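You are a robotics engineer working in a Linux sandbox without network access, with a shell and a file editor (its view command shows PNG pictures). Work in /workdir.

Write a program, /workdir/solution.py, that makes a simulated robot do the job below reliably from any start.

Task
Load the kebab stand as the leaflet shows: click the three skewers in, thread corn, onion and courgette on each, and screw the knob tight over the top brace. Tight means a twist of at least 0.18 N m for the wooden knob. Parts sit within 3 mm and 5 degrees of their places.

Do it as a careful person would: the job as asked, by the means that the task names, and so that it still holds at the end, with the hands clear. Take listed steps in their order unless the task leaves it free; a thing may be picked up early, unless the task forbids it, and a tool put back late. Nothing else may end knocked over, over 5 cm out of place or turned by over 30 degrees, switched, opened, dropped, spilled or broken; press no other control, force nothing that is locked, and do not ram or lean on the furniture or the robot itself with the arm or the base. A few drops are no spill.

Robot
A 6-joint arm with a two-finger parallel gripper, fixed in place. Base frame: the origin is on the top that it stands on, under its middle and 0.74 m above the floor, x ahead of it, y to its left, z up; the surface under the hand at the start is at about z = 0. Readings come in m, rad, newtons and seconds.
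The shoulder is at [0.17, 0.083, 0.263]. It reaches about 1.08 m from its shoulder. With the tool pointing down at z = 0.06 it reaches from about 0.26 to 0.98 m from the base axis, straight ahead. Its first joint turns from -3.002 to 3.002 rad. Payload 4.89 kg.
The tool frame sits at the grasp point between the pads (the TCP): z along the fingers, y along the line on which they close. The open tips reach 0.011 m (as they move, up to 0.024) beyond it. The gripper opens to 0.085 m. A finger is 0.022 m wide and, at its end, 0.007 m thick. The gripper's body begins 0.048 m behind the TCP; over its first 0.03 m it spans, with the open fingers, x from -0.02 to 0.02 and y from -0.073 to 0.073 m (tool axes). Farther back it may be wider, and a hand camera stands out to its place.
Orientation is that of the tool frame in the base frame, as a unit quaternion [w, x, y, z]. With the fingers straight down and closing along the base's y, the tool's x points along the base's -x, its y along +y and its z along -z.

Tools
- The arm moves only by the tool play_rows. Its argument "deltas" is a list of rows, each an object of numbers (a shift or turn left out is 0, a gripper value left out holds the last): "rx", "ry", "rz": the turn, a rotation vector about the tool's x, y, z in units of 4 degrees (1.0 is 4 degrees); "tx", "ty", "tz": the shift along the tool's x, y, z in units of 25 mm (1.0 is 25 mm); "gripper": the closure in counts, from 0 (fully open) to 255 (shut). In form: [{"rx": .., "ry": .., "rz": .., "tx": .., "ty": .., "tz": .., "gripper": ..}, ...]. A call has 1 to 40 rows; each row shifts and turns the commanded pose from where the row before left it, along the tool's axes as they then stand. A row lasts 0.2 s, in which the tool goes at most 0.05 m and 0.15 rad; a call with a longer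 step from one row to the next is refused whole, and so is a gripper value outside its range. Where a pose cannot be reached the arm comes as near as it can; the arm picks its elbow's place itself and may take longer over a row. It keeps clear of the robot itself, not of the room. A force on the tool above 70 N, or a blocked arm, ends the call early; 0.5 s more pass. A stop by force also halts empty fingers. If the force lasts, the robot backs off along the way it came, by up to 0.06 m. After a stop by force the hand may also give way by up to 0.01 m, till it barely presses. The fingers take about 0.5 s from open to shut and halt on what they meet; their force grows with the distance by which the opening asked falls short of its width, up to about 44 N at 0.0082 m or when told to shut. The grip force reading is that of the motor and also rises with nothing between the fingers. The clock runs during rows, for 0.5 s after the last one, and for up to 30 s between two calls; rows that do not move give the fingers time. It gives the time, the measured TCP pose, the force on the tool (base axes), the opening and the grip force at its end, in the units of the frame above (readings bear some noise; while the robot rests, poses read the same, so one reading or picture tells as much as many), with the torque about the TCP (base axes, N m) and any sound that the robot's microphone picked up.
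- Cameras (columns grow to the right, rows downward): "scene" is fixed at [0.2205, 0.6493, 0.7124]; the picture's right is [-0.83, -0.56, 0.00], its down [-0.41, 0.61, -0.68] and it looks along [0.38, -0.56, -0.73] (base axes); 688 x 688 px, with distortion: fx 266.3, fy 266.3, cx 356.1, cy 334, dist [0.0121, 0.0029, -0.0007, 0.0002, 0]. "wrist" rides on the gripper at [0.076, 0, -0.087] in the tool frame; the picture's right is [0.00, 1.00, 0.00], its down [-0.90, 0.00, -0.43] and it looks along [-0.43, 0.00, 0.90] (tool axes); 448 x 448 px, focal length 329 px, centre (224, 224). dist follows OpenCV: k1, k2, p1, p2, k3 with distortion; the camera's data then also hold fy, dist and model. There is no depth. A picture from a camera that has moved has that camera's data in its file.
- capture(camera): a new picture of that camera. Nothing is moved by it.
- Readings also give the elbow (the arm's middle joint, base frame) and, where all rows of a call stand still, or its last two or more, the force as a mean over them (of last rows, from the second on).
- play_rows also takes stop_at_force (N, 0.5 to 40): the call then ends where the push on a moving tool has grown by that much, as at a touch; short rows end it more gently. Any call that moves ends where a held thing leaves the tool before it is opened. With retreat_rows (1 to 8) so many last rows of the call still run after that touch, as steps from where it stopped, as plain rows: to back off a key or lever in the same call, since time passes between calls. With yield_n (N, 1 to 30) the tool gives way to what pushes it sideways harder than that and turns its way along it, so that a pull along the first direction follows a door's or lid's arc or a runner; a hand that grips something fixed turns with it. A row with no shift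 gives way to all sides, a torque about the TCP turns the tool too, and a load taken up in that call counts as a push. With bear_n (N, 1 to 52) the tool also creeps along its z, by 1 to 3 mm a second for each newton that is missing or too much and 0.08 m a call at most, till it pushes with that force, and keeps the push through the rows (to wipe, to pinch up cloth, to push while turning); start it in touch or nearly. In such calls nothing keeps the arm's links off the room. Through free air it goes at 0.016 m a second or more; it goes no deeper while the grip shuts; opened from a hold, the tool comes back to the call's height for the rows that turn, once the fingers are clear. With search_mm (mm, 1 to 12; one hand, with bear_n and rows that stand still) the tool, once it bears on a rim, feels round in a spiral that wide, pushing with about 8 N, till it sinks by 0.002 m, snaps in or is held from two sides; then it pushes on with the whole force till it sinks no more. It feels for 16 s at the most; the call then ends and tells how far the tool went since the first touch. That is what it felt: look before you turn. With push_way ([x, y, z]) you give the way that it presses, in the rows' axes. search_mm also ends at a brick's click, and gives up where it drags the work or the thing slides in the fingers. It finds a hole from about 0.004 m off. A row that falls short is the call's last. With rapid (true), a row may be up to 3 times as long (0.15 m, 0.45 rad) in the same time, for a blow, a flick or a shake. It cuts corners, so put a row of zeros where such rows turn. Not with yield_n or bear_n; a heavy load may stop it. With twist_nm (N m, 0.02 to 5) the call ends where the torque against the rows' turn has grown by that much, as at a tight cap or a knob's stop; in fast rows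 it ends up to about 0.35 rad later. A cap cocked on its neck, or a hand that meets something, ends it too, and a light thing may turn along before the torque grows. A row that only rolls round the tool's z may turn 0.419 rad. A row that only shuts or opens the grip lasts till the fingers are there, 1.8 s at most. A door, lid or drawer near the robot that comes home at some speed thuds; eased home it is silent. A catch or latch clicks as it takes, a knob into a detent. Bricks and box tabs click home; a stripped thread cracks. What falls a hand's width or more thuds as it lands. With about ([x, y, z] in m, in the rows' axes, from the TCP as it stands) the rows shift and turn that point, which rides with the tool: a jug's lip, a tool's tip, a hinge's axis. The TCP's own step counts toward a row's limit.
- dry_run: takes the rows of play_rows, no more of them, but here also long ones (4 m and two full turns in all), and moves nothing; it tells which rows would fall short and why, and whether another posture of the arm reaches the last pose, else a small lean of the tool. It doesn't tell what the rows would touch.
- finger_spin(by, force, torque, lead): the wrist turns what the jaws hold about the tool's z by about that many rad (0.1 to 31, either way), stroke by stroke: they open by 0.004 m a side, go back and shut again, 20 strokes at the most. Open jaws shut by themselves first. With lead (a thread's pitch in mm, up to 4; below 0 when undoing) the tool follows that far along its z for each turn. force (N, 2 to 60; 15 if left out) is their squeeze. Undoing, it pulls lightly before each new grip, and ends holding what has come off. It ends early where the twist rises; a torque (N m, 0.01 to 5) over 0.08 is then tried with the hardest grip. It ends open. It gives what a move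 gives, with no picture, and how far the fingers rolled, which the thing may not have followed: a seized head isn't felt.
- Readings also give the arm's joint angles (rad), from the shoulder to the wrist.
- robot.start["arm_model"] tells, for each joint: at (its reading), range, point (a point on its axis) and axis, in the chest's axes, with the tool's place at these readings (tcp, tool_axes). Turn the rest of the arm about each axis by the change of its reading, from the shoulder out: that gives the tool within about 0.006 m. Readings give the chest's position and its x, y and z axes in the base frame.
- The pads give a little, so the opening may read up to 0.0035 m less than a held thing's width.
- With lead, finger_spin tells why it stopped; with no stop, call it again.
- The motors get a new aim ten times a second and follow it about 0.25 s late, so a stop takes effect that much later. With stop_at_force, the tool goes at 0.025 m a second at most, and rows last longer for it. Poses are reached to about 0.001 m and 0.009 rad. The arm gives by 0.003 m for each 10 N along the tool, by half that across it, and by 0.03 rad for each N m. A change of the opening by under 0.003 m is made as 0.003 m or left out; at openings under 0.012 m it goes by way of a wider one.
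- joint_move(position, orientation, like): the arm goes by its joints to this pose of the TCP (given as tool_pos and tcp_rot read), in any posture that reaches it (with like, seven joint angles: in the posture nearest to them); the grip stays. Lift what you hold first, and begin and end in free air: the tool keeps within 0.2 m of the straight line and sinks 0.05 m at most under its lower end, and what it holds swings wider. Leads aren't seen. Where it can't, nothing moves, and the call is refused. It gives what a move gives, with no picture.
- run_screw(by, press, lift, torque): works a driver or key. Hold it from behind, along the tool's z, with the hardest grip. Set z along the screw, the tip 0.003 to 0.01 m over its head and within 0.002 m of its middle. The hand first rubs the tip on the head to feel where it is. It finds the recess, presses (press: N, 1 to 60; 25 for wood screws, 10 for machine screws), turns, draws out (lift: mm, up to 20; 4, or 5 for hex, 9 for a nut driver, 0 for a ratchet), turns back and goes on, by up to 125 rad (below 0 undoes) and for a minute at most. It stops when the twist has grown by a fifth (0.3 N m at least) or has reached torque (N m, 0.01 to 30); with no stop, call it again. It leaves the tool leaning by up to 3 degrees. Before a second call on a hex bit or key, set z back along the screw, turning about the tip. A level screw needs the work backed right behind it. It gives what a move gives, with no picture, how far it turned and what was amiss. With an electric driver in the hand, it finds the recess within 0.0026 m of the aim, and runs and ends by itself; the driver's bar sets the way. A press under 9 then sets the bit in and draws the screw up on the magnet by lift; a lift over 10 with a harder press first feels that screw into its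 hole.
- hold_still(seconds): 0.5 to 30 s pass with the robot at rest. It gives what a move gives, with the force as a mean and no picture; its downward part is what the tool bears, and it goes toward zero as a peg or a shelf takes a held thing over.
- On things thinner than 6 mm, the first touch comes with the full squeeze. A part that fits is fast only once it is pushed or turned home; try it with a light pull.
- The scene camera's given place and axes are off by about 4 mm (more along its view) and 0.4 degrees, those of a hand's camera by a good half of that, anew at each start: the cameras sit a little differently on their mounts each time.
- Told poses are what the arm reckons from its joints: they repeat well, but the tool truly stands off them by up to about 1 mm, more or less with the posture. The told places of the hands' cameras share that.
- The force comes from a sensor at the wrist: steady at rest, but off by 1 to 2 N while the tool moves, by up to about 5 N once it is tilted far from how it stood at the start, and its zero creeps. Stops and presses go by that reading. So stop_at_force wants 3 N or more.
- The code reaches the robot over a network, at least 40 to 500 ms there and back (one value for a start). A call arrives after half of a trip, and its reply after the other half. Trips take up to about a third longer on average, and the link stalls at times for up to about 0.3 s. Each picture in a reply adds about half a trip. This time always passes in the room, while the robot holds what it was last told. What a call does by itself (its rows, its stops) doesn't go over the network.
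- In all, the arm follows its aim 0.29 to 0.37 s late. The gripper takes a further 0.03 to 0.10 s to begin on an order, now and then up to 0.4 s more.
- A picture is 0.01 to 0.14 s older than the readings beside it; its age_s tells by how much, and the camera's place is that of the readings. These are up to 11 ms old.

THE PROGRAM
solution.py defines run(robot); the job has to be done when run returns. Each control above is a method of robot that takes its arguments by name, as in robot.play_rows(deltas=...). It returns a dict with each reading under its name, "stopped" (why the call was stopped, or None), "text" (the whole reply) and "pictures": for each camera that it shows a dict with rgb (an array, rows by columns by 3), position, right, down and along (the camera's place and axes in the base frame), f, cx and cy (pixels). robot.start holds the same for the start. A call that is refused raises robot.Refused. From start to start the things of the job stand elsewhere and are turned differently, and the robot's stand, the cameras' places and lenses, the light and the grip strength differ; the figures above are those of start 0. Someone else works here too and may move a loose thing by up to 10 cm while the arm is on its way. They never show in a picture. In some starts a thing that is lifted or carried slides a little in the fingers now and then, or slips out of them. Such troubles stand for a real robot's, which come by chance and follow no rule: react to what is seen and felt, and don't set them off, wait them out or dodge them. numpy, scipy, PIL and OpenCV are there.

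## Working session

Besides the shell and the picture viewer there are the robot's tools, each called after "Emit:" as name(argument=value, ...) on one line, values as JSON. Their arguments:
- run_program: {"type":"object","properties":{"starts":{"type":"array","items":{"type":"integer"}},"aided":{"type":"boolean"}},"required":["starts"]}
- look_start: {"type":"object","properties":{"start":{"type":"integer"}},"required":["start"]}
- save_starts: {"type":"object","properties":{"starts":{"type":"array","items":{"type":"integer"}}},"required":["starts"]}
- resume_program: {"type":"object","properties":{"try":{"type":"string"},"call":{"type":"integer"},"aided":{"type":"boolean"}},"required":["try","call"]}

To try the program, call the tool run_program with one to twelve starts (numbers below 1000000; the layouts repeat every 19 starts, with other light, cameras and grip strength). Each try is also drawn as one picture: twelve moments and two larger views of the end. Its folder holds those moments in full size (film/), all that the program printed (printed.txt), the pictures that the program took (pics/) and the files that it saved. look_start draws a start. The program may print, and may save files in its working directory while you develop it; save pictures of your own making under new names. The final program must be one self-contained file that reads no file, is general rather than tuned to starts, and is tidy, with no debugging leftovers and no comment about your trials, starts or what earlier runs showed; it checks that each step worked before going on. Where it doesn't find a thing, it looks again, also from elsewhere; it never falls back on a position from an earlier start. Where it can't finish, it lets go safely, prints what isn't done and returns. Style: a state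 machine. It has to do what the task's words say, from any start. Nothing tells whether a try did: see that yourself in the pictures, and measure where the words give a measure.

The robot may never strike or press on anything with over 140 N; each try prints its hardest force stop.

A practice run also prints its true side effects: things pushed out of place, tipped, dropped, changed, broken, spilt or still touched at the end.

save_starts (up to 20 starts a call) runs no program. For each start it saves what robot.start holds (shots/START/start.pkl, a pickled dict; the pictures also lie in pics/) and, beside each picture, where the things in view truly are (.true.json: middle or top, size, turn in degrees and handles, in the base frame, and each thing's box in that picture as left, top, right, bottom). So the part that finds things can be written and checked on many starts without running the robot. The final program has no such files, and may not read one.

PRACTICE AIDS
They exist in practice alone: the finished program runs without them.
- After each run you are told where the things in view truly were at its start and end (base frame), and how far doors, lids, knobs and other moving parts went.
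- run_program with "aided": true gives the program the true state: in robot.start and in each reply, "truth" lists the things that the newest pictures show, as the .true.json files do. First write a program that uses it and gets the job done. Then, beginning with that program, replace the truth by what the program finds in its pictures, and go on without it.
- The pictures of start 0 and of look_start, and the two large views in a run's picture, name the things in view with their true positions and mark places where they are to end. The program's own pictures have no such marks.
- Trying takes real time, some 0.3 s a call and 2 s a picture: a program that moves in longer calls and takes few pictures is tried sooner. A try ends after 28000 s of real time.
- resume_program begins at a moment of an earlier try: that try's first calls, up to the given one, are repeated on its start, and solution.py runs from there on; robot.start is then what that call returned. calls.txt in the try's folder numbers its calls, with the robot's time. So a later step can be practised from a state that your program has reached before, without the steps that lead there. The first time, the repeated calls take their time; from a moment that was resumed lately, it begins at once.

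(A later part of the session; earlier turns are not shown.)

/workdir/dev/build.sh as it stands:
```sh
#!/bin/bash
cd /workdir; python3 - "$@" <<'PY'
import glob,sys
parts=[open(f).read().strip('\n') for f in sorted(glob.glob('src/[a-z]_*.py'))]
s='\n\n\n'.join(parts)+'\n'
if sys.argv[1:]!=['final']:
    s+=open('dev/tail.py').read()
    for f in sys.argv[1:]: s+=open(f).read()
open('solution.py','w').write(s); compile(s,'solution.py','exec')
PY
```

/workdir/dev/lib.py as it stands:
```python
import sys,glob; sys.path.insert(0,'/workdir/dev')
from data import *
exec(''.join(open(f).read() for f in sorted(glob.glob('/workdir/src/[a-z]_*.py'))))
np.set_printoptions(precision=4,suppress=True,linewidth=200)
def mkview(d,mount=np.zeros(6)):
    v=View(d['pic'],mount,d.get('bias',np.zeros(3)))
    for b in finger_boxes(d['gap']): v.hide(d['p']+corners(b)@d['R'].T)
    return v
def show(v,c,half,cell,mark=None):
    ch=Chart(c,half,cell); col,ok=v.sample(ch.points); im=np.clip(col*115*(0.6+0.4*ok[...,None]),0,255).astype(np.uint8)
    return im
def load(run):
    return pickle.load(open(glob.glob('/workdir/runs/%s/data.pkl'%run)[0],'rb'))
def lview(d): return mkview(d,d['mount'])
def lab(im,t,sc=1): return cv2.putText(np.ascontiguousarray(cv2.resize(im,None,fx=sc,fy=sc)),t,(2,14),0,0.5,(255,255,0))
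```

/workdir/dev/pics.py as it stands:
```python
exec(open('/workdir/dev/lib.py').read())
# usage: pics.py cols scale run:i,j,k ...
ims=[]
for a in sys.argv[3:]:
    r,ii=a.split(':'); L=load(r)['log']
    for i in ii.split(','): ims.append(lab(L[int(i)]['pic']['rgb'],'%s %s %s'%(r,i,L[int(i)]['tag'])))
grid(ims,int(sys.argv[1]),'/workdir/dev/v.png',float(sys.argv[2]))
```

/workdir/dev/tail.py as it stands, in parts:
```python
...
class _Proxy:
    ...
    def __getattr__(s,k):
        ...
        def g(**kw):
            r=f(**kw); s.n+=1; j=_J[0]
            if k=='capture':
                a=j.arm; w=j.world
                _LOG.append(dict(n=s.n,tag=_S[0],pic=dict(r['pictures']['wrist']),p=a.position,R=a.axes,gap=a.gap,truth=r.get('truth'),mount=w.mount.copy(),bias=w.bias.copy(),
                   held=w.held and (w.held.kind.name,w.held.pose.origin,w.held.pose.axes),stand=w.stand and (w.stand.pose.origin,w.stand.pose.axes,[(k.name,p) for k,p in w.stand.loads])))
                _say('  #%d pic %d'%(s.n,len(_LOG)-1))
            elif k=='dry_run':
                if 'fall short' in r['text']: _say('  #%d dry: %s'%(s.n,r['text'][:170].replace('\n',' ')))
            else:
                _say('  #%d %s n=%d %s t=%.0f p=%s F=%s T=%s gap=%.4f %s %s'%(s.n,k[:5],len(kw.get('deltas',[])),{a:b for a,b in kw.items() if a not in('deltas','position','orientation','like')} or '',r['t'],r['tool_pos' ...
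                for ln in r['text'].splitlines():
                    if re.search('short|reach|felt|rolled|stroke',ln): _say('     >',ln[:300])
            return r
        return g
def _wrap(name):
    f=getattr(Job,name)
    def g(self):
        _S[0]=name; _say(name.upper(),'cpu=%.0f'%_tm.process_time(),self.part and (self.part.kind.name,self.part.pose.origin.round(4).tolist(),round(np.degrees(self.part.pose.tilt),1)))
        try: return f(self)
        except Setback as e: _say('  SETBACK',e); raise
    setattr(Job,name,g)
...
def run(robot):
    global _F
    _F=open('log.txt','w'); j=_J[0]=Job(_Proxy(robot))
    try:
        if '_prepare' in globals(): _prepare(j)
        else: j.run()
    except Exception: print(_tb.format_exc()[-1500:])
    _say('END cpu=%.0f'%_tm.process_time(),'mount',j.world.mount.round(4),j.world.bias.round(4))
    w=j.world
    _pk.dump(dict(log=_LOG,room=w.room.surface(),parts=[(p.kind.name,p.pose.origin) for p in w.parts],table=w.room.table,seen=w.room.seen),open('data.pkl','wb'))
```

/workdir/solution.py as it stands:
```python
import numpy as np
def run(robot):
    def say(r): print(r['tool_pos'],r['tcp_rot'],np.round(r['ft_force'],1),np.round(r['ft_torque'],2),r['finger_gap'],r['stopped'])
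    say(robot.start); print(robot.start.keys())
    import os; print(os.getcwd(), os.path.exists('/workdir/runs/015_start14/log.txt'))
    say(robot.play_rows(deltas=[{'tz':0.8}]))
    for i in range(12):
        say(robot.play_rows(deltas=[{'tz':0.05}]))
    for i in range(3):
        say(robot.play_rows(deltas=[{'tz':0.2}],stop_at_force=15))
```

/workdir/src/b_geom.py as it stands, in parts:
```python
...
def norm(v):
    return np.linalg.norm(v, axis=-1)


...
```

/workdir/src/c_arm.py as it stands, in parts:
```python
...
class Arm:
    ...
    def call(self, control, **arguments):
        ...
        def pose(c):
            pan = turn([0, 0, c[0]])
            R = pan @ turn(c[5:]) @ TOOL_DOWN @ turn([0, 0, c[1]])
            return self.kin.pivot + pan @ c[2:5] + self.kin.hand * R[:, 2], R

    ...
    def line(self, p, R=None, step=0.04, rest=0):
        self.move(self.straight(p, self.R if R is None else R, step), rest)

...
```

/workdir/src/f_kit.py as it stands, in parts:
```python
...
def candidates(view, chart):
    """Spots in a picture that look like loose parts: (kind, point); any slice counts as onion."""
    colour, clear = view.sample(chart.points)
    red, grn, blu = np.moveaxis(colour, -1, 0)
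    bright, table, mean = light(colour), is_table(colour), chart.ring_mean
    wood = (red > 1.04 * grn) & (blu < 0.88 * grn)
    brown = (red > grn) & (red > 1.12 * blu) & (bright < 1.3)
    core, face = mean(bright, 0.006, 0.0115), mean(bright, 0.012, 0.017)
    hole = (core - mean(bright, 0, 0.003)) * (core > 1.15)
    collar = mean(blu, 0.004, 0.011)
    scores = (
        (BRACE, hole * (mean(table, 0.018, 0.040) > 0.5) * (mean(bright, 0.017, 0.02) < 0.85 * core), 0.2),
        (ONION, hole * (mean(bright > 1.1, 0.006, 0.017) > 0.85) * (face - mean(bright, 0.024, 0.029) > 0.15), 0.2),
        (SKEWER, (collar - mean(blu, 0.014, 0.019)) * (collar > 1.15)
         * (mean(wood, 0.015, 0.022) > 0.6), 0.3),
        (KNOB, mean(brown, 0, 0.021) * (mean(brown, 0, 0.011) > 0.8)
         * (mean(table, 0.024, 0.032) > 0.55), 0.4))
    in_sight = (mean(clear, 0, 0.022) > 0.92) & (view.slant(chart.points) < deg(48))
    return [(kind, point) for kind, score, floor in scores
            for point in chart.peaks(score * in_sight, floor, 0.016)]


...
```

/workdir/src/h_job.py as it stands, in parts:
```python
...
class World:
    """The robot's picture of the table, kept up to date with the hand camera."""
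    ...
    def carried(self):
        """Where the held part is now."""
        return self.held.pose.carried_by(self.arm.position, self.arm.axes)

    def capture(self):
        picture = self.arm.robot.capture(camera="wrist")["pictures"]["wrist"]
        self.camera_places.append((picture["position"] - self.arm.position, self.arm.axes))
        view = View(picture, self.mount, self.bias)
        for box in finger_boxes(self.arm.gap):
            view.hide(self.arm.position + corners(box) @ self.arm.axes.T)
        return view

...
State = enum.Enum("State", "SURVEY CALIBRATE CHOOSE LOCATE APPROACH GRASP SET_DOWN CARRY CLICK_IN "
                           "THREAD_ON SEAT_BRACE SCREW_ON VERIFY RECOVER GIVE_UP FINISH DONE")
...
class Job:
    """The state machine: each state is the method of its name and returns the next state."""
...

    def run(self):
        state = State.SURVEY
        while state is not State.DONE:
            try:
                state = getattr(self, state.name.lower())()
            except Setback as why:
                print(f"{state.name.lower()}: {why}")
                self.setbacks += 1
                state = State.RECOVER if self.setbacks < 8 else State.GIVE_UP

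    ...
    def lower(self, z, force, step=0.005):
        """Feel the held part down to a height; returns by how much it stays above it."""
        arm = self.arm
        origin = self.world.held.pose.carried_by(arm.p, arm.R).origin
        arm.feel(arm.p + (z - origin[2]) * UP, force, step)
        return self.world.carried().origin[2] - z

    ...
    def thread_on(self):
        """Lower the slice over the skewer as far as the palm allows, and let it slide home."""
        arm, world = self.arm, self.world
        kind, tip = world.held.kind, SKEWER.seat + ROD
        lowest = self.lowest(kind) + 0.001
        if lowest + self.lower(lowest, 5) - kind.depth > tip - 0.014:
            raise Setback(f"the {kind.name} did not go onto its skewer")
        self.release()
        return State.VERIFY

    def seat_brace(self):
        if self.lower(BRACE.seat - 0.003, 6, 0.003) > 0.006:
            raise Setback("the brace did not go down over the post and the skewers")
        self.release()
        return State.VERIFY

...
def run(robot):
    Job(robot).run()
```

```bash
cd /workdir && python3 - <<'E'
import re
def sub(f,a,b):
    s=open(f).read(); assert s.count(a)==1,(f,a,s.count(a)); open(f,'w').write(s.replace(a,b))
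sub('src/f_kit.py','''    collar = mean(blu, 0.004, 0.011)
''','''    pale = ndimage.grey_closing(bright, 3) > 1.1    # bridges an onion's dark rings
    collar = mean(blu, 0.004, 0.011)
''')
sub('src/f_kit.py','mean(bright > 1.1, 0.006, 0.017) > 0.85','mean(pale, 0.006, 0.017) > 0.85')
sub('src/h_job.py','self.lower(lowest, 5)','self.lower(lowest, 12)')
sub('src/h_job.py','BRACE.seat - 0.003, 6, 0.003','BRACE.seat - 0.003, 12, 0.003')
sub('dev/tail.py','''        try: return f(self)
''','''        if name in('choose','carry','click_in','thread_on','seat_brace','screw_on','tighten','verify','recover','finish'): _snap(self,name)
        try: return f(self)
''')
sub('dev/tail.py','''def _wrap(name):''','''import io as _io, zlib as _zl
def _snap(j,name):
    G={id(v):k for k,v in globals().items() if isinstance(v,(type,Kind)) or callable(v) and getattr(v,'__module__',None)==run.__module__}
    class P(_pk.Pickler):
        def persistent_id(s,o):
            if isinstance(o,_Proxy): return '_proxy'
            return G.get(id(o))
    b=_io.BytesIO(); keep=j.sightings; j.sightings=[]
    P(b).dump((name,j)); j.sightings=keep
    open('snap_%d_%s.z'%(j.arm.robot.n,name),'wb').write(_zl.compress(b.getvalue(),1))
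def _unsnap(f,proxy):
    class U(_pk.Unpickler):
        def persistent_load(s,k): return proxy if k=='_proxy' else globals()[k]
    return U(_io.BytesIO(_zl.decompress(open(f,'rb').read()))).load()
def _wrap(name):''')
sub('dev/tail.py','''    _F=open('log.txt','w'); j=_J[0]=Job(_Proxy(robot))
    try:
        if '_prepare' in globals(): _prepare(j)
        else: j.run()
''','''    _F=open('log.txt','w'); px=_Proxy(robot); first=State.SURVEY
    if '_RESUME' in globals():
        name,j=_unsnap(_RESUME,px); first=State[name.upper()]; px.n=int(_RESUME.split('snap_')[1].split('_')[0]); _J[0]=j
        for a,b in((j,Job(px)),(j.world,World(j.arm))):
            for k,v in b.__dict__.items(): a.__dict__.setdefault(k,v)
    else: j=_J[0]=Job(px)
    try:
        if '_prepare' in globals(): _prepare(j)
        else: j.run(first)
''')
sub('src/h_job.py','''    def run(self):
        state = State.SURVEY
''','''    def run(self, state=State.SURVEY):
''')
E
cat > dev/res.sh <<'E'
#!/bin/bash
# res.sh run call_state [extra]
cd /workdir; f=$(ls /workdir/runs/$1/snap_$2*.z | head -1); echo "_RESUME='$f'" > dev/_res.py; echo $f; shift; shift; dev/build.sh dev/_res.py "$@"
E
chmod +x dev/res.sh; dev/build.sh; python3 dev/t4.py | tail -9
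```

```text
17 corn wheel 12 12.2 [-0.2 -1.9  0.3]
17 courgette slice 18 17.6 [ 0.1 -1.8 -0.5]
0.5713500522431874 908 2 10
corn wheel 5 [[0.9, 1.5, 2.6], [-0.0, -0.0, 0.0]]
onion slice 6 [[1.2, 1.8, 2.7], [-0.0, 0.0, 0.0]]
courgette slice 8 [[0.4, 1.4, 3.1], [-0.0, 0.0, 0.0]]
knob 9 [[0.6, 1.7, 3.1], [-0.0, -0.0, 0.0]]
skewer 30 [[0.7, 1.5, 3.1], [-0.0, -0.0, 0.0]]
top brace 8 [[11.4, 13.3, 14.5], [0.0, 0.0, 0.0]]
```

Emit:
run_program(starts=[14,9], aided=true)

```text
start 14: the program ran to its end; ended at 612 s after 383 calls; force stops 0; side effects: kb knob is still touched; picture: runs/017_start14/film.png
truly, at the start (base frame, m): kebab stand middle [0.214, 0.589, 0.078], turned 89.0 degrees; corn wheel middle [0.424, 0.293, 0.015], turned -57.0 degrees; corn wheel middle [0.382, 0.648, 0.015], turned -106.0 degrees; corn wheel middle [0.412, 0.565, 0.015], turned 133.0 degrees; onion slice middle [0.273, 0.456, 0.02], turned -26.0 degrees; onion slice middle [0.226, 0.209, 0.012], turned 88.0 degrees; onion slice middle [0.369, 0.16, 0.012], turned 79.0 degrees; courgette slice middle [0.144, 0.362, 0.022], turned 120.0 degrees; courgette slice middle [0.284, 0.371, 0.022], turned 73.0 degrees; courgette slice middle [0.347, 0.453, 0.022], turned 114.0 degrees; top brace middle [0.109, 0.807, 0.009], turned -158.0 degrees; steel skewer middle [0.306, 0.762, 0.078], turned -106.0 degrees; steel skewer middle [0.358, 0.747, 0.078], turned -106.0 degrees; steel skewer middle [0.411, 0.732, 0.078], turned -106.0 degrees; wooden knob middle [0.299, 0.832, 0.016], turned 135.0 degrees; vegetable board middle [0.25, 0.361, 0.004], turned -93.0 degrees
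truly, at the end (base frame, m): kebab stand middle [0.214, 0.589, 0.078], turned 89.0 degrees; corn wheel middle [0.267, 0.587, 0.049], turned 79.0 degrees; corn wheel middle [0.187, 0.543, 0.049], turned -38.0 degrees; corn wheel middle [0.189, 0.636, 0.049], turned 74.0 degrees; onion slice middle [0.189, 0.636, 0.076], turned -138.0 degrees; onion slice middle [0.187, 0.544, 0.076], turned 70.0 degrees; onion slice middle [0.267, 0.588, 0.076], turned -135.0 degrees; courgette slice middle [0.188, 0.635, 0.102], turned -23.0 degrees; courgette slice middle [0.267, 0.587, 0.102], turned -170.0 degrees; courgette slice middle [0.187, 0.544, 0.102], turned 114.0 degrees; top brace middle [0.208, 0.6, 0.139], turned -152.0 degrees; steel skewer middle [0.189, 0.635, 0.08], turned 125.0 degrees; steel skewer middle [0.267, 0.588, 0.08], turned 44.0 degrees; steel skewer middle [0.187, 0.544, 0.08], turned -25.0 degrees; wooden knob middle [0.214, 0.588, 0.188], turned 124.0 degrees; skewer block middle [0.358, 0.747, 0.012], turned -106.0 degrees

start 9: the program ran to its end; ended at 220 s after 144 calls; force stops 0; side effects: none; picture: runs/017_start9/film.png
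truly, at the start (base frame, m): kebab stand middle [0.581, -0.28, 0.078], turned 177.0 degrees; corn wheel middle [0.343, -0.275, 0.023], turned 149.0 degrees; corn wheel middle [0.32, -0.027, 0.015], turned -129.0 degrees; corn wheel middle [0.563, -0.084, 0.015], turned -54.0 degrees; onion slice middle [0.236, -0.2, 0.018], turned 62.0 degrees; onion slice middle [0.525, -0.421, 0.012], turned -25.0 degrees; onion slice middle [0.434, -0.087, 0.012], turned 64.0 degrees; courgette slice middle [0.226, -0.32, 0.018], turned 123.0 degrees; courgette slice middle [0.447, -0.272, 0.022], turned -116.0 degrees; courgette slice middle [0.403, -0.387, 0.022], turned -138.0 degrees; top brace middle [0.788, -0.166, 0.009], turned 39.0 degrees; steel skewer middle [0.76, -0.3, 0.078], turned 176.0 degrees; steel skewer middle [0.756, -0.354, 0.078], turned 176.0 degrees; steel skewer middle [0.752, -0.409, 0.078], turned 176.0 degrees; wooden knob middle [0.67, -0.089, 0.016], turned 89.0 degrees; vegetable board middle [0.353, -0.28, 0.004], turned 180.0 degrees
truly, at the end (base frame, m): kebab stand middle [0.581, -0.28, 0.078], turned 177.0 degrees; corn wheel middle [0.353, -0.329, 0.023], turned 150.0 degrees; corn wheel middle [0.32, -0.027, 0.015], turned -129.0 degrees; corn wheel middle [0.626, -0.309, 0.049], turned 120.0 degrees; onion slice middle [0.236, -0.2, 0.018], turned 62.0 degrees; onion slice middle [0.525, -0.421, 0.012], turned -25.0 degrees; onion slice middle [0.434, -0.087, 0.012], turned 64.0 degrees; courgette slice middle [0.226, -0.32, 0.018], turned 123.0 degrees; courgette slice middle [0.447, -0.272, 0.022], turned -116.0 degrees; courgette slice middle [0.403, -0.387, 0.022], turned -138.0 degrees; top brace middle [0.788, -0.166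, 0.009], turned 39.0 degrees; steel skewer middle [0.584, -0.227, 0.08], turned 102.0 degrees; steel skewer middle [0.626, -0.309, 0.08], turned 22.0 degrees; steel skewer middle [0.534, -0.304, 0.08], turned -81.0 degrees; wooden knob middle [0.67, -0.089, 0.016], turned 89.0 degrees; vegetable board middle [0.353, -0.28, 0.004], turned 180.0 degrees
grasp: the fingers closed to 0.0389 m on the corn wheel
Not done: corn wheel, corn wheel, onion slice, onion slice, onion slice, courgette slice, courgette slice, courgette slice, top brace, knob
```

```bash
cd /workdir; tail -50 runs/017_start14/log.txt | cut -c1-190; tail -16 runs/017_start9/log.txt | cut -c1-190; python3 dev/pics.py 5 0.75 017_start14:-8,-7,-6,-5,-4,-3,-2,-1 017_start9:-2,-1
```

```text
  #339 play_ n=1  t=550 p=[0.1846, 0.5403, 0.1281] F=[0.4, -0.1, 0.5] T=[0.01, 0.06, 0.03] gap=0.0553  
  #340 play_ n=4  t=551 p=[0.1847, 0.5402, 0.2084] F=[0.4, -0.1, -0.3] T=[-0.01, 0.06, 0.0] gap=0.0553  
VERIFY cpu=36 ('courgette slice', [0.3462, 0.4519, 0.035], np.float64(0.0))
  #342 play_ n=5  t=554 p=[0.235, 0.6217, 0.2148] F=[0.1, -0.5, 0.2] T=[0.06, 0.0, 0.02] gap=0.0553  
  #343 pic 60
courgette slice [0.975] [0.02019585] [0.0001 0.0004 0.    ]
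CHOOSE cpu=36 ('courgette slice', [0.3462, 0.4519, 0.035], np.float64(0.0))
LOCATE cpu=36 ('top brace', [0.1093, 0.7909, 0.018], np.float64(0.0))
  #345 play_ n=10  t=558 p=[0.0594, 0.8427, 0.2032] F=[0.2, -0.1, 0.1] T=[0.01, 0.02, 0.02] gap=0.0553  
  #346 pic 61
APPROACH cpu=37 ('top brace', [0.1138, 0.7933, 0.018], np.float64(0.0))
  #347 play_ n=1  t=560 p=[0.0593, 0.8426, 0.2032] F=[0.4, 0.0, 0.3] T=[0.0, 0.06, 0.02] gap=0.0504  
  #349 play_ n=6  t=563 p=[0.1142, 0.7927, 0.0984] F=[0.5, 0.1, 0.4] T=[-0.02, 0.08, 0.01] gap=0.0504  
  #350 pic 62
GRASP cpu=37 ('top brace', [0.1136, 0.7934, 0.018], np.float64(0.0))
  #352 play_ n=1  t=565 p=[0.1145, 0.7931, 0.0786] F=[0.2, -0.3, 0.2] T=[0.02, 0.04, 0.02] gap=0.0504  
  #353 play_ n=9 {'stop_at_force': 8} t=568 p=[0.1143, 0.7932, 0.0331] F=[0.2, -0.3, 0.1] T=[0.03, 0.02, 0.03] gap=0.0504  
  #354 play_ n=1  t=570 p=[0.1143, 0.7933, 0.0333] F=[0.4, -0.2, 0.4] T=[0.01, -0.06, 0.04] gap=0.0308  
  #355 play_ n=4  t=572 p=[0.1141, 0.7927, 0.073] F=[0.0, -0.8, -1.7] T=[0.1, 0.01, 0.0] gap=0.0308  
CARRY cpu=37 ('top brace', [0.1136, 0.7934, 0.018], np.float64(0.0))
  #357 play_ n=11  t=575 p=[0.2082, 0.6263, 0.2227] F=[-0.6, 0.1, -1.4] T=[-0.04, -0.08, 0.02] gap=0.0308  
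  #358 pic 63
  #360 play_ n=3  t=578 p=[0.2135, 0.5869, 0.2051] F=[0.3, -0.1, -0.9] T=[0.0, 0.05, 0.03] gap=0.0308  
SEAT_BRACE cpu=37 ('top brace', [0.1136, 0.7934, 0.018], np.float64(0.0))
  #361 play_ n=14 {'stop_at_force': 12} t=582 p=[0.2137, 0.5875, 0.1641] F=[0.3, -0.1, -0.9] T=[0.05, 0.03, 0.04] gap=0.0308  
  #362 play_ n=1  t=583 p=[0.2137, 0.5875, 0.1641] F=[0.2, -0.6, 0.1] T=[0.07, 0.02, 0.02] gap=0.0464  
  #363 play_ n=4  t=585 p=[0.2138, 0.5871, 0.2442] F=[0.0, -0.2, -0.2] T=[0.03, -0.01, 0.01] gap=0.0464  
VERIFY cpu=37 ('top brace', [0.1136, 0.7934, 0.018], np.float64(0.0))
  #365 play_ n=4  t=587 p=[0.2087, 0.6286, 0.2151] F=[0.4, -0.4, -0.1] T=[0.03, 0.05, 0.02] gap=0.0464  
  #366 pic 64
top brace [0.984375] [0.0155569] [-0.0001 -0.0007  0.    ]
CHOOSE cpu=38 ('top brace', [0.1136, 0.7934, 0.018], np.float64(0.0))
LOCATE cpu=38 ('knob', [0.298, 0.8313, 0.031], np.float64(0.0))
  #368 play_ n=9  t=591 p=[0.2626, 0.8805, 0.2127] F=[0.6, -1.1, 0.6] T=[0.14, 0.1, 0.03] gap=0.0464  
  #369 pic 65
APPROACH cpu=38 ('knob', [0.2978, 0.8311, 0.031], np.float64(0.0))
  #370 play_ n=1  t=594 p=[0.2626, 0.8805, 0.2128] F=[0.4, -1.0, 0.6] T=[0.12, 0.07, 0.02] gap=0.0504  
  #372 play_ n=6  t=596 p=[0.2977, 0.8304, 0.1015] F=[0.4, -0.3, 0.5] T=[0.03, 0.07, 0.02] gap=0.0504  
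  #373 pic 66
GRASP cpu=38 ('knob', [0.2979, 0.8314, 0.031], np.float64(0.0))
  #375 play_ n=1  t=599 p=[0.2981, 0.831, 0.0826] F=[0.4, 0.0, 0.6] T=[-0.01, 0.07, 0.03] gap=0.0504  
  #376 play_ n=9 {'stop_at_force': 8} t=602 p=[0.2978, 0.8308, 0.0373] F=[0.4, -0.4, 0.6] T=[0.05, 0.05, 0.02] gap=0.0504  
  #377 play_ n=1  t=603 p=[0.2978, 0.8308, 0.0375] F=[-0.3, -0.7, 2.2] T=[0.02, 0.01, 0.03] gap=0.0320  
  #378 play_ n=4  t=605 p=[0.2977, 0.8303, 0.0772] F=[0.7, -0.4, -0.4] T=[0.06, 0.11, 0.0] gap=0.0320  
CARRY cpu=38 ('knob', [0.2979, 0.8314, 0.031], np.float64(0.0))
  #380 play_ n=11  t=608 p=[0.2349, 0.6204, 0.2275] F=[0.6, -0.5, -0.1] T=[0.07, 0.1, 0.0] gap=0.0320  
  #381 pic 67
  #383 play_ n=4  t=611 p=[0.2128, 0.5867, 0.2091] F=[-0.1, -0.4, -0.1] T=[0.06, -0.01, 0.03] gap=0.0320  
SCREW_ON cpu=38 ('knob', [0.2979, 0.8314, 0.031], np.float64(0.0))
END cpu=38 mount [-0.0001  0.0015 -0.0001 -0.0034 -0.003  -0.0011] [-0.0015  0.0007  0.    ]
CHOOSE cpu=9 ('corn wheel', [0.5638, -0.084, 0.03], np.float64(0.0))
LOCATE cpu=9 ('corn wheel', [0.3464, -0.2775, 0.034], np.float64(3.4))
  #135 play_ n=23  t=209 p=[0.4196, -0.2732, 0.1998] F=[-0.7, -0.4, 0.5] T=[0.07, -0.1, 0.02] gap=0.0577  
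  #136 pic 25
APPROACH cpu=9 ('corn wheel', [0.343, -0.2762, 0.034], np.float64(3.3))
  #137 play_ n=1  t=211 p=[0.4197, -0.2732, 0.2] F=[-0.7, -0.4, 0.7] T=[0.07, -0.1, 0.02] gap=0.0629  
  #139 play_ n=6  t=214 p=[0.3427, -0.2754, 0.1029] F=[-0.4, -0.2, 0.0] T=[0.04, -0.06, 0.02] gap=0.0629  
  #140 pic 26
GRASP cpu=10 ('corn wheel', [0.3433, -0.2757, 0.038], np.float64(0.0))
  #142 play_ n=1  t=216 p=[0.3437, -0.2745, 0.0868] F=[-0.5, -0.8, 0.7] T=[0.12, -0.07, 0.01] gap=0.0629  
  #143 play_ n=9 {'stop_at_force': 8} t=218 p=[0.3437, -0.2749, 0.0421] F=[-0.5, -0.7, 0.7] T=[0.1, -0.1, 0.01] gap=0.0629  
  #144 play_ n=1  t=220 p=[0.3438, -0.2749, 0.0422] F=[-0.7, -0.7, 0.6] T=[0.09, -0.11, 0.01] gap=0.0389  
  SETBACK the fingers closed to 0.0389 m on the corn wheel
RECOVER cpu=10 ('corn wheel', [0.3433, -0.2757, 0.038], np.float64(0.0))
GIVE_UP cpu=10 ('corn wheel', [0.3433, -0.2757, 0.038], np.float64(0.0))
END cpu=10 mount [ 0.0003 -0.0002 -0.0015  0.001   0.0005  0.0005] [0.0011 0.0005 0.    ]
```

View /workdir/dev/v.png

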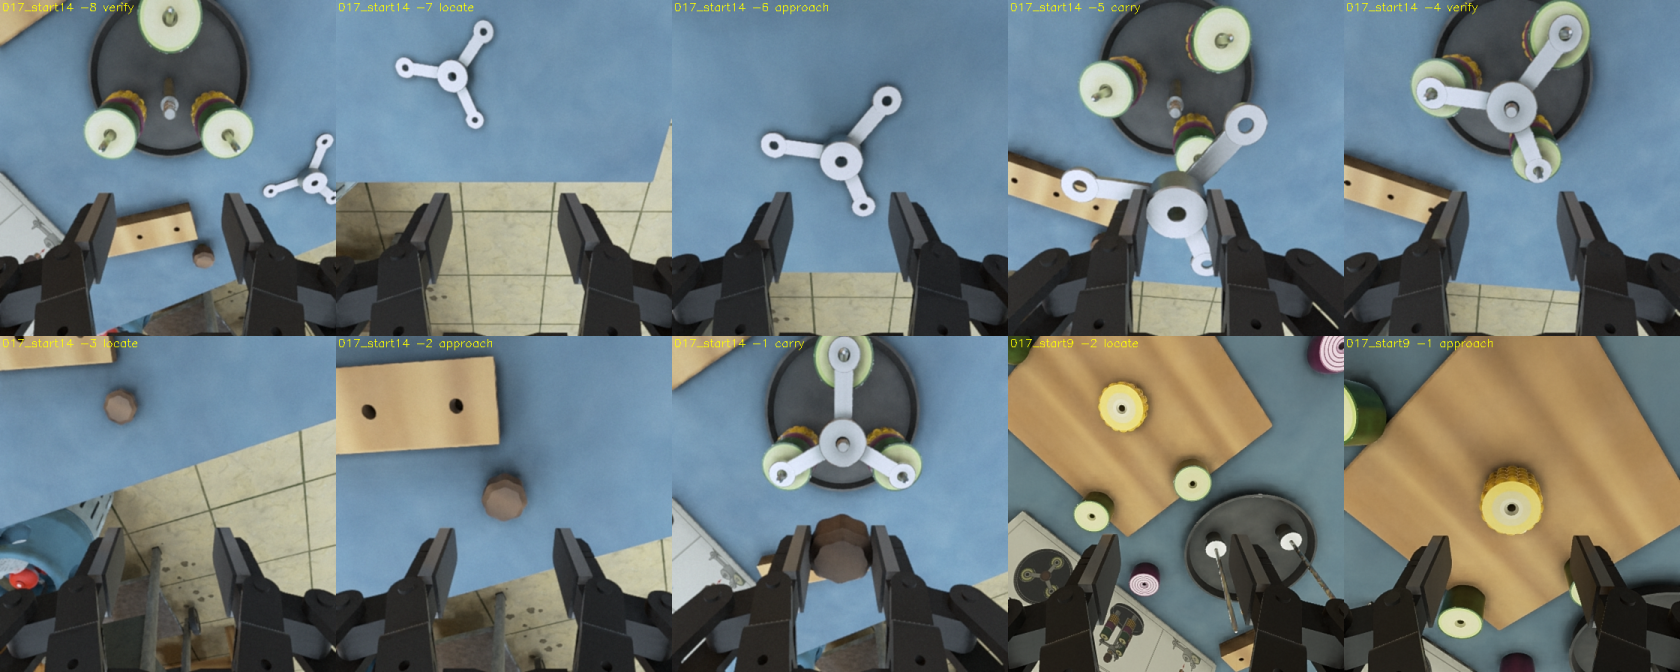

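```bash
cd /workdir && cat > dev/x1.py <<'E'

def _prepare(j):
    arm,world=j.arm,j.world
    print(world.stand.pose.origin, arm.p, arm.position, world.carried().origin)
    goal=arm.p; arm.p=arm.position; arm.line(goal,rest=1)
    print(arm.position, world.carried().origin)
    print(j.lower(KNOB.seat, 5, 0.003), arm.reading['text'])
    for k in range(4):
        arm.call('finger_spin',by=12,force=20,torque=0.06,lead=1.25); print(arm.reading['text'].split('joint angles')[0][:600], arm.reading['text'].split('chest axes')[1][60:])
        if arm.reading['stopped']: break
    world.capture()
E
dev/res.sh 017_start14 383 dev/x1.py
```

```text
/workdir/runs/017_start14/snap_383_screw_on.z
```

Emit:
resume_program(try="017_start14", call=383, aided=true)

```text
start 14: the program crashed; ended at 612 s after 0 calls; force stops 0; side effects: kb knob is still touched; picture: runs/018_start14/film.png
truly, at the start (base frame, m): kebab stand middle [0.214, 0.589, 0.078], turned 89.0 degrees; corn wheel middle [0.424, 0.293, 0.015], turned -57.0 degrees; corn wheel middle [0.382, 0.648, 0.015], turned -106.0 degrees; corn wheel middle [0.412, 0.565, 0.015], turned 133.0 degrees; onion slice middle [0.273, 0.456, 0.02], turned -26.0 degrees; onion slice middle [0.226, 0.209, 0.012], turned 88.0 degrees; onion slice middle [0.369, 0.16, 0.012], turned 79.0 degrees; courgette slice middle [0.144, 0.362, 0.022], turned 120.0 degrees; courgette slice middle [0.284, 0.371, 0.022], turned 73.0 degrees; courgette slice middle [0.347, 0.453, 0.022], turned 114.0 degrees; top brace middle [0.109, 0.807, 0.009], turned -158.0 degrees; steel skewer middle [0.306, 0.762, 0.078], turned -106.0 degrees; steel skewer middle [0.358, 0.747, 0.078], turned -106.0 degrees; steel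 skewer middle [0.411, 0.732, 0.078], turned -106.0 degrees; wooden knob middle [0.299, 0.832, 0.016], turned 135.0 degrees; vegetable board middle [0.25, 0.361, 0.004], turned -93.0 degrees
truly, at the end (base frame, m): kebab stand middle [0.214, 0.589, 0.078], turned 89.0 degrees; corn wheel middle [0.267, 0.587, 0.049], turned 79.0 degrees; corn wheel middle [0.187, 0.543, 0.049], turned -38.0 degrees; corn wheel middle [0.189, 0.636, 0.049], turned 74.0 degrees; onion slice middle [0.189, 0.636, 0.076], turned -138.0 degrees; onion slice middle [0.187, 0.544, 0.076], turned 70.0 degrees; onion slice middle [0.267, 0.588, 0.076], turned -135.0 degrees; courgette slice middle [0.188, 0.635, 0.102], turned -23.0 degrees; courgette slice middle [0.267, 0.587, 0.102], turned -170.0 degrees; courgette slice middle [0.187, 0.544, 0.102], turned 114.0 degrees; top brace middle [0.208, 0.6, 0.139], turned -152.0 degrees; steel skewer middle [0.189, 0.635, 0.08], turned 125.0 degrees; steel skewer middle [0.267, 0.588, 0.08], turned 44.0 degrees; steel skewer middle [0.187, 0.544, 0.08], turned -25.0 degrees; wooden knob middle [0.214, 0.588, 0.188], turned 124.0 degrees; skewer block middle [0.358, 0.747, 0.012], turned -106.0 degrees
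Traceback (most recent call last):
  File "solution.py", line 1404, in run
    for a,b in((j,Job(px)),(j.world,World(j.arm))):
                  ~~~^^^^
  File "solution.py", line 1065, in __init__
    self.world = World(self.arm)
                 ~~~~~^^^^^^^^^^
  File "solution.py", line 933, in __init__
    self.room = Room(View(arm.robot.start["pictures"]["scene"]), arm.kin.pivot)
                          ~~~~~~~~~~~~~~~~~~~~~~~~~~~^^^^^^^^^
KeyError: 'scene'
```

```bash
cd /workdir && python3 - <<'E'
def sub(f,a,b):
    s=open(f).read(); assert s.count(a)==1,(f,a,s.count(a)); open(f,'w').write(s.replace(a,b))
sub('dev/tail.py',"        for a,b in((j,Job(px))","        px.start=dict(px.start,pictures=_pk.load(open('/workdir/shots/0/start.pkl','rb'))['pictures'])\n        for a,b in((j,Job(px))")
sub('dev/tail.py',"            r=f(**kw); s.n+=1; j=_J[0]\n","""            j=_J[0]
            if s.moved: _F.write('      err %s\\n'%np.round(1e3*(j.arm.position-j.arm.p),1).tolist()) if norm(j.arm.position-j.arm.p)>0.0008 else 0
            s.moved=k not in('capture','dry_run')
            r=f(**kw); s.n+=1
""")
sub('dev/tail.py',"s.n=0","s.n=0; s.moved=0")
E
dev/res.sh 017_start14 383 dev/x1.py
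```

```text
/workdir/runs/017_start14/snap_383_screw_on.z
```

Emit:
resume_program(try="017_start14", call=383, aided=true)

```text
start 14: the program ran to its end; ended at 780 s after 6 calls; force stops 0; side effects: none; picture: runs/019_start14/film.png
truly, at the start (base frame, m): kebab stand middle [0.214, 0.589, 0.078], turned 89.0 degrees; corn wheel middle [0.424, 0.293, 0.015], turned -57.0 degrees; corn wheel middle [0.382, 0.648, 0.015], turned -106.0 degrees; corn wheel middle [0.412, 0.565, 0.015], turned 133.0 degrees; onion slice middle [0.273, 0.456, 0.02], turned -26.0 degrees; onion slice middle [0.226, 0.209, 0.012], turned 88.0 degrees; onion slice middle [0.369, 0.16, 0.012], turned 79.0 degrees; courgette slice middle [0.144, 0.362, 0.022], turned 120.0 degrees; courgette slice middle [0.284, 0.371, 0.022], turned 73.0 degrees; courgette slice middle [0.347, 0.453, 0.022], turned 114.0 degrees; top brace middle [0.109, 0.807, 0.009], turned -158.0 degrees; steel skewer middle [0.306, 0.762, 0.078], turned -106.0 degrees; steel skewer middle [0.358, 0.747, 0.078], turned -106.0 degrees; steel skewer middle [0.411, 0.732, 0.078], turned -106.0 degrees; wooden knob middle [0.299, 0.832, 0.016], turned 135.0 degrees; vegetable board middle [0.25, 0.361, 0.004], turned -93.0 degrees
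truly, at the end (base frame, m): kebab stand middle [0.214, 0.588, 0.078], turned 89.0 degrees; corn wheel middle [0.267, 0.587, 0.049], turned 79.0 degrees; corn wheel middle [0.187, 0.543, 0.049], turned -38.0 degrees; corn wheel middle [0.188, 0.635, 0.049], turned 74.0 degrees; onion slice middle [0.189, 0.635, 0.076], turned -138.0 degrees; onion slice middle [0.187, 0.543, 0.076], turned 70.0 degrees; onion slice middle [0.267, 0.588, 0.076], turned -135.0 degrees; courgette slice middle [0.188, 0.634, 0.102], turned -23.0 degrees; courgette slice middle [0.267, 0.587, 0.102], turned -170.0 degrees; courgette slice middle [0.187, 0.543, 0.102], turned 114.0 degrees; top brace middle [0.208, 0.6, 0.138], turned -152.0 degrees; steel skewer middle [0.187, 0.543, 0.08], turned -25.0 degrees; wooden knob middle [0.214, 0.588, 0.163], turned -59.0 degrees; skewer block middle [0.358, 0.747, 0.012], turned -106.0 degrees; vegetable board middle [0.25, 0.361, 0.004], turned -93.0 degrees; leaflet middle [0.564, 0.555, 0.133], turned -90.0 degrees
[0.21331071 0.58754288 0.        ] [0.21301751 0.58702999 0.20550008] [0.2128 0.5867 0.2091] [0.2130997  0.58720032 0.20259924]
[0.2141 0.5866 0.2061] [0.2143997  0.58710032 0.19959924]
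0.005900265759087364 t: 615.1
tool_pos: [0.2134, 0.5871, 0.1914]
tcp_rot: [0.001, -0.494, 0.869, 0.0]
ft_force: [0.6, 0.0, 0.8]
ft_torque: [0.0, 0.08, 0.01]
finger_gap: 0.032
finger_force: 18.8
joint angles: [1.093, 0.405, 0.0, 1.763, 2.168, 1.571, 0.061]
elbow: [0.131, 0.1521, 0.6539]
joints allow a turn about the tool's z of: [2.967, -2.967]
chest position: [-0.0, -0.0001, 0.2629]
chest axes: [[1.0, 0.0, 0.0], [0.0, 1.0, 0.0], [0.0, 0.0, 1.0]]
stopped in row 7: the force on the tool changed by as much as was asked; the commanded pose now lies on the row's line, as far along as the tool got
t: 661.8
tool_pos: [0.2137, 0.5883, 0.189]
tcp_rot: [0.007, 0.697, 0.717, 0.0]
ft_force: [0.2, 0.0, -0.3]
mean force: [0.12, 0.0, -0.05]
ft_torque: [-0.01, 0.04, 0.01]
finger_gap: 0.0476
finger_force: 0.0
 s rolled: 12.008
strokes: 5
t: 718.1
tool_pos: [0.2143, 0.5878, 0.186]
tcp_rot: [0.003, 0.468, 0.884, -0.004]
ft_force: [0.3, -0.5, 0.2]
mean force: [0.43, -0.4, 0.26]
ft_torque: [0.07, 0.06, 0.0]
finger_gap: 0.0472
finger_force: 0.1
 s rolled: 12.008
strokes: 5
t: 779.5
tool_pos: [0.2139, 0.5884, 0.1846]
tcp_rot: [0.002, -0.515, 0.857, -0.007]
ft_force: [0.0, -0.9, 0.4]
mean force: [0.05, -1.01, 0.42]
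ft_torque: [0.11, 0.01, -0.01]
finger_gap: 0.0472
finger_force: 0.0
 s rolled: 10.315
strokes: 6
stopped: the twist at the wrist rose to the torque asked for
```

```bash
cd /workdir && tail -4 runs/019_start14/calls.txt; cat > solution.py <<'E'
import numpy as np
def run(robot):
    def say(r,k=''): print(k,r['tool_pos'],r['joint angles'][-1],np.round(r['ft_force'],1),np.round(r['ft_torque'],3),r['finger_gap'],r['stopped'],r.get('heard'))
    say(robot.start)
    say(robot.play_rows(deltas=[{'gripper':255}]))
    for i in range(16):
        say(robot.play_rows(deltas=[{'rz':1},{},{}]),i)
E
```

```text
386 661.8 s finger_spin
387 718.1 s finger_spin
388 779.5 s finger_spin
389 779.9 s capture
```

Emit:
resume_program(try="019_start14", call=388)

```text
start 14: the program ran to its end; ended at 807 s after 17 calls; force stops 0; side effects: kb knob is still touched; picture: runs/020_start14/film.png
truly, at the start (base frame, m): kebab stand middle [0.214, 0.589, 0.078], turned 89.0 degrees; corn wheel middle [0.424, 0.293, 0.015], turned -57.0 degrees; corn wheel middle [0.382, 0.648, 0.015], turned -106.0 degrees; corn wheel middle [0.412, 0.565, 0.015], turned 133.0 degrees; onion slice middle [0.273, 0.456, 0.02], turned -26.0 degrees; onion slice middle [0.226, 0.209, 0.012], turned 88.0 degrees; onion slice middle [0.369, 0.16, 0.012], turned 79.0 degrees; courgette slice middle [0.144, 0.362, 0.022], turned 120.0 degrees; courgette slice middle [0.284, 0.371, 0.022], turned 73.0 degrees; courgette slice middle [0.347, 0.453, 0.022], turned 114.0 degrees; top brace middle [0.109, 0.807, 0.009], turned -158.0 degrees; steel skewer middle [0.306, 0.762, 0.078], turned -106.0 degrees; steel skewer middle [0.358, 0.747, 0.078], turned -106.0 degrees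; steel skewer middle [0.411, 0.732, 0.078], turned -106.0 degrees; wooden knob middle [0.299, 0.832, 0.016], turned 135.0 degrees; vegetable board middle [0.25, 0.361, 0.004], turned -93.0 degrees
truly, at the end (base frame, m): kebab stand middle [0.214, 0.588, 0.078], turned 89.0 degrees; corn wheel middle [0.186, 0.543, 0.049], turned -38.0 degrees; corn wheel middle [0.188, 0.635, 0.049], turned 74.0 degrees; onion slice middle [0.189, 0.635, 0.076], turned -138.0 degrees; onion slice middle [0.187, 0.543, 0.076], turned 70.0 degrees; courgette slice middle [0.188, 0.634, 0.102], turned -23.0 degrees; courgette slice middle [0.186, 0.543, 0.102], turned 114.0 degrees; top brace middle [0.208, 0.6, 0.138], turned -152.0 degrees; steel skewer middle [0.188, 0.635, 0.08], turned 125.0 degrees; steel skewer middle [0.267, 0.587, 0.08], turned 44.0 degrees; steel skewer middle [0.186, 0.543, 0.08], turned -25.0 degrees; wooden knob middle [0.214, 0.588, 0.163], turned -120.0 degrees; skewer block middle [0.358, 0.747, 0.012], turned -106.0 degrees; vegetable board middle [0.25, 0.361, 0.004], turned -93.0 degrees; leaflet middle [0.564, 0.555, 0.133], turned -90.0 degrees
 [0.2139, 0.5883, 0.1846] 0.016 [ 0.  -0.9  0.4] [ 0.11  0.01 -0.01] 0.0472 the twist at the wrist rose to the torque asked for None
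 [0.2139, 0.5882, 0.1848] 0.016 [ 0.1 -0.9  0.5] [ 0.1   0.06 -0.01] 0.0316 None None
0 [0.2139, 0.5882, 0.1848] 0.082 [ 0.3 -0.5  1. ] [0.06 0.05 0.03] 0.0316 None None
1 [0.2139, 0.5882, 0.1848] 0.147 [ 0.  -0.6  0.3] [0.06 0.01 0.09] 0.0316 None None
2 [0.214, 0.5882, 0.1848] 0.216 [ 0.2 -0.1  0.6] [-0.01 -0.01  0.09] 0.0316 None None
3 [0.214, 0.5881, 0.1848] 0.29 [ 0.4 -1.   0.5] [0.14 0.22 0.11] 0.0316 None None
4 [0.214, 0.5881, 0.1848] 0.356 [ 0.1 -0.5  0.7] [0.05 0.01 0.13] 0.0316 None None
5 [0.214, 0.5881, 0.1848] 0.429 [ 0.1 -0.6  0.6] [0.05 0.02 0.15] 0.0316 None None
6 [0.214, 0.5881, 0.1848] 0.497 [ 0.4 -1.   0.7] [0.14 0.   0.17] 0.0316 None None
7 [0.214, 0.5881, 0.1847] 0.567 [-0.1 -0.2  1.2] [-0.03 -0.06  0.17] 0.0316 None None
8 [0.2141, 0.5881, 0.1847] 0.634 [0.8 0.  1.4] [-0.22  0.11  0.22] 0.0316 None None
9 [0.2141, 0.5881, 0.1847] 0.7 [ 0.5 -0.7  0.2] [0.19 0.   0.24] 0.0316 None None
10 [0.2141, 0.588, 0.1847] 0.775 [ 0.6 -0.7  1.8] [-0.14  0.16  0.3 ] 0.0316 None None
11 [0.2141, 0.588, 0.1847] 0.84 [0.4 0.  0.3] [0.01 0.03 0.34] 0.0316 None None
12 [0.2141, 0.588, 0.1847] 0.911 [ 0.3 -0.4  0.5] [ 0.17 -0.05  0.37] 0.0316 None None
13 [0.2141, 0.588, 0.1847] 0.977 [-0.2 -0.6  1.3] [-0.18  0.05  0.43] 0.0316 None None
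14 [0.2141, 0.5879, 0.1847] 1.045 [ 0.4 -1.5  1.6] [-0.12  0.13  0.45] 0.0316 None None
15 [0.2139, 0.5879, 0.1847] 1.114 [-0.7 -1.3  1.3] [0.11 0.01 0.5 ] 0.0316 None None
```

```bash
cd /workdir && cat > solution.py <<'E'
import numpy as np
def run(robot):
    def say(r,k=''): print(k,r['joint angles'][-1],np.round(r['ft_torque'][2],3),r.get('mean torque'),r['stopped'],r.get('heard'))
    say(robot.play_rows(deltas=[{'gripper':255}]))
    say(robot.play_rows(deltas=[{'rz':1}]*30,twist_nm=0.3))
    for k in range(3): say(robot.hold_still(seconds=0.5))
    say(robot.play_rows(deltas=[{'gripper':110}]))
    for k in range(3): say(robot.hold_still(seconds=0.5))
    say(robot.play_rows(deltas=[{'gripper':255}]))
    for i in range(14):
        say(robot.play_rows(deltas=[{'rz':2},{},{}]),i)
E
```

```text
(no output)
```

Emit:
resume_program(try="019_start14", call=388)

```text
start 14: the program ran to its end; ended at 820 s after 24 calls; force stops 0; side effects: kb knob is still touched; picture: runs/021_start14/film.png
truly, at the start (base frame, m): kebab stand middle [0.214, 0.589, 0.078], turned 89.0 degrees; corn wheel middle [0.424, 0.293, 0.015], turned -57.0 degrees; corn wheel middle [0.382, 0.648, 0.015], turned -106.0 degrees; corn wheel middle [0.412, 0.565, 0.015], turned 133.0 degrees; onion slice middle [0.273, 0.456, 0.02], turned -26.0 degrees; onion slice middle [0.226, 0.209, 0.012], turned 88.0 degrees; onion slice middle [0.369, 0.16, 0.012], turned 79.0 degrees; courgette slice middle [0.144, 0.362, 0.022], turned 120.0 degrees; courgette slice middle [0.284, 0.371, 0.022], turned 73.0 degrees; courgette slice middle [0.347, 0.453, 0.022], turned 114.0 degrees; top brace middle [0.109, 0.807, 0.009], turned -158.0 degrees; steel skewer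 middle [0.306, 0.762, 0.078], turned -106.0 degrees; steel skewer middle [0.358, 0.747, 0.078], turned -106.0 degrees; steel skewer middle [0.411, 0.732, 0.078], turned -106.0 degrees; wooden knob middle [0.299, 0.832, 0.016], turned 135.0 degrees; vegetable board middle [0.25, 0.361, 0.004], turned -93.0 degrees
truly, at the end (base frame, m): kebab stand middle [0.214, 0.588, 0.078], turned 89.0 degrees; corn wheel middle [0.267, 0.586, 0.049], turned 79.0 degrees; corn wheel middle [0.186, 0.543, 0.049], turned -38.0 degrees; corn wheel middle [0.188, 0.635, 0.049], turned 74.0 degrees; onion slice middle [0.189, 0.635, 0.076], turned -138.0 degrees; onion slice middle [0.186, 0.543, 0.076], turned 70.0 degrees; onion slice middle [0.266, 0.587, 0.076], turned -135.0 degrees; courgette slice middle [0.188, 0.634, 0.102], turned -23.0 degrees; courgette slice middle [0.267, 0.587, 0.102], turned -170.0 degrees; courgette slice middle [0.186, 0.543, 0.102], turned 114.0 degrees; top brace middle [0.208, 0.6, 0.138], turned -152.0 degrees; steel skewer middle [0.188, 0.634, 0.08], turned 125.0 degrees; steel skewer middle [0.267, 0.587, 0.08], turned 44.0 degrees; wooden knob middle [0.214, 0.588, 0.163], turned -123.0 degrees; skewer block middle [0.358, 0.747, 0.012], turned -106.0 degrees; vegetable board middle [0.25, 0.361, 0.004], turned -93.0 degrees
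 0.016 -0.01 None None None
 0.737 -0.21 None stopped in row 11: the torque grew by the amount asked; the commanded pose is now the measured one None
 0.728 -0.06 None None None
 0.726 -0.02 None None None
 0.726 -0.01 None None None
 0.726 -0.02 None None None
 0.726 -0.02 None None None
 0.726 -0.02 None None None
 0.726 -0.02 None None None
 0.726 -0.03 None None None
0 0.855 0.23 None None None
1 0.99 0.44 None None None
2 1.133 0.41 None None None
3 1.276 0.31 None None None
4 1.412 0.32 None None None
5 1.548 0.43 None None None
6 1.689 0.3 None None None
7 1.829 0.31 None None None
8 1.969 0.39 None None None
9 2.114 0.28 None None None
10 2.246 0.36 None None None
11 2.388 0.41 None None None
12 2.532 0.27 None None None
13 2.665 0.39 None None None
```

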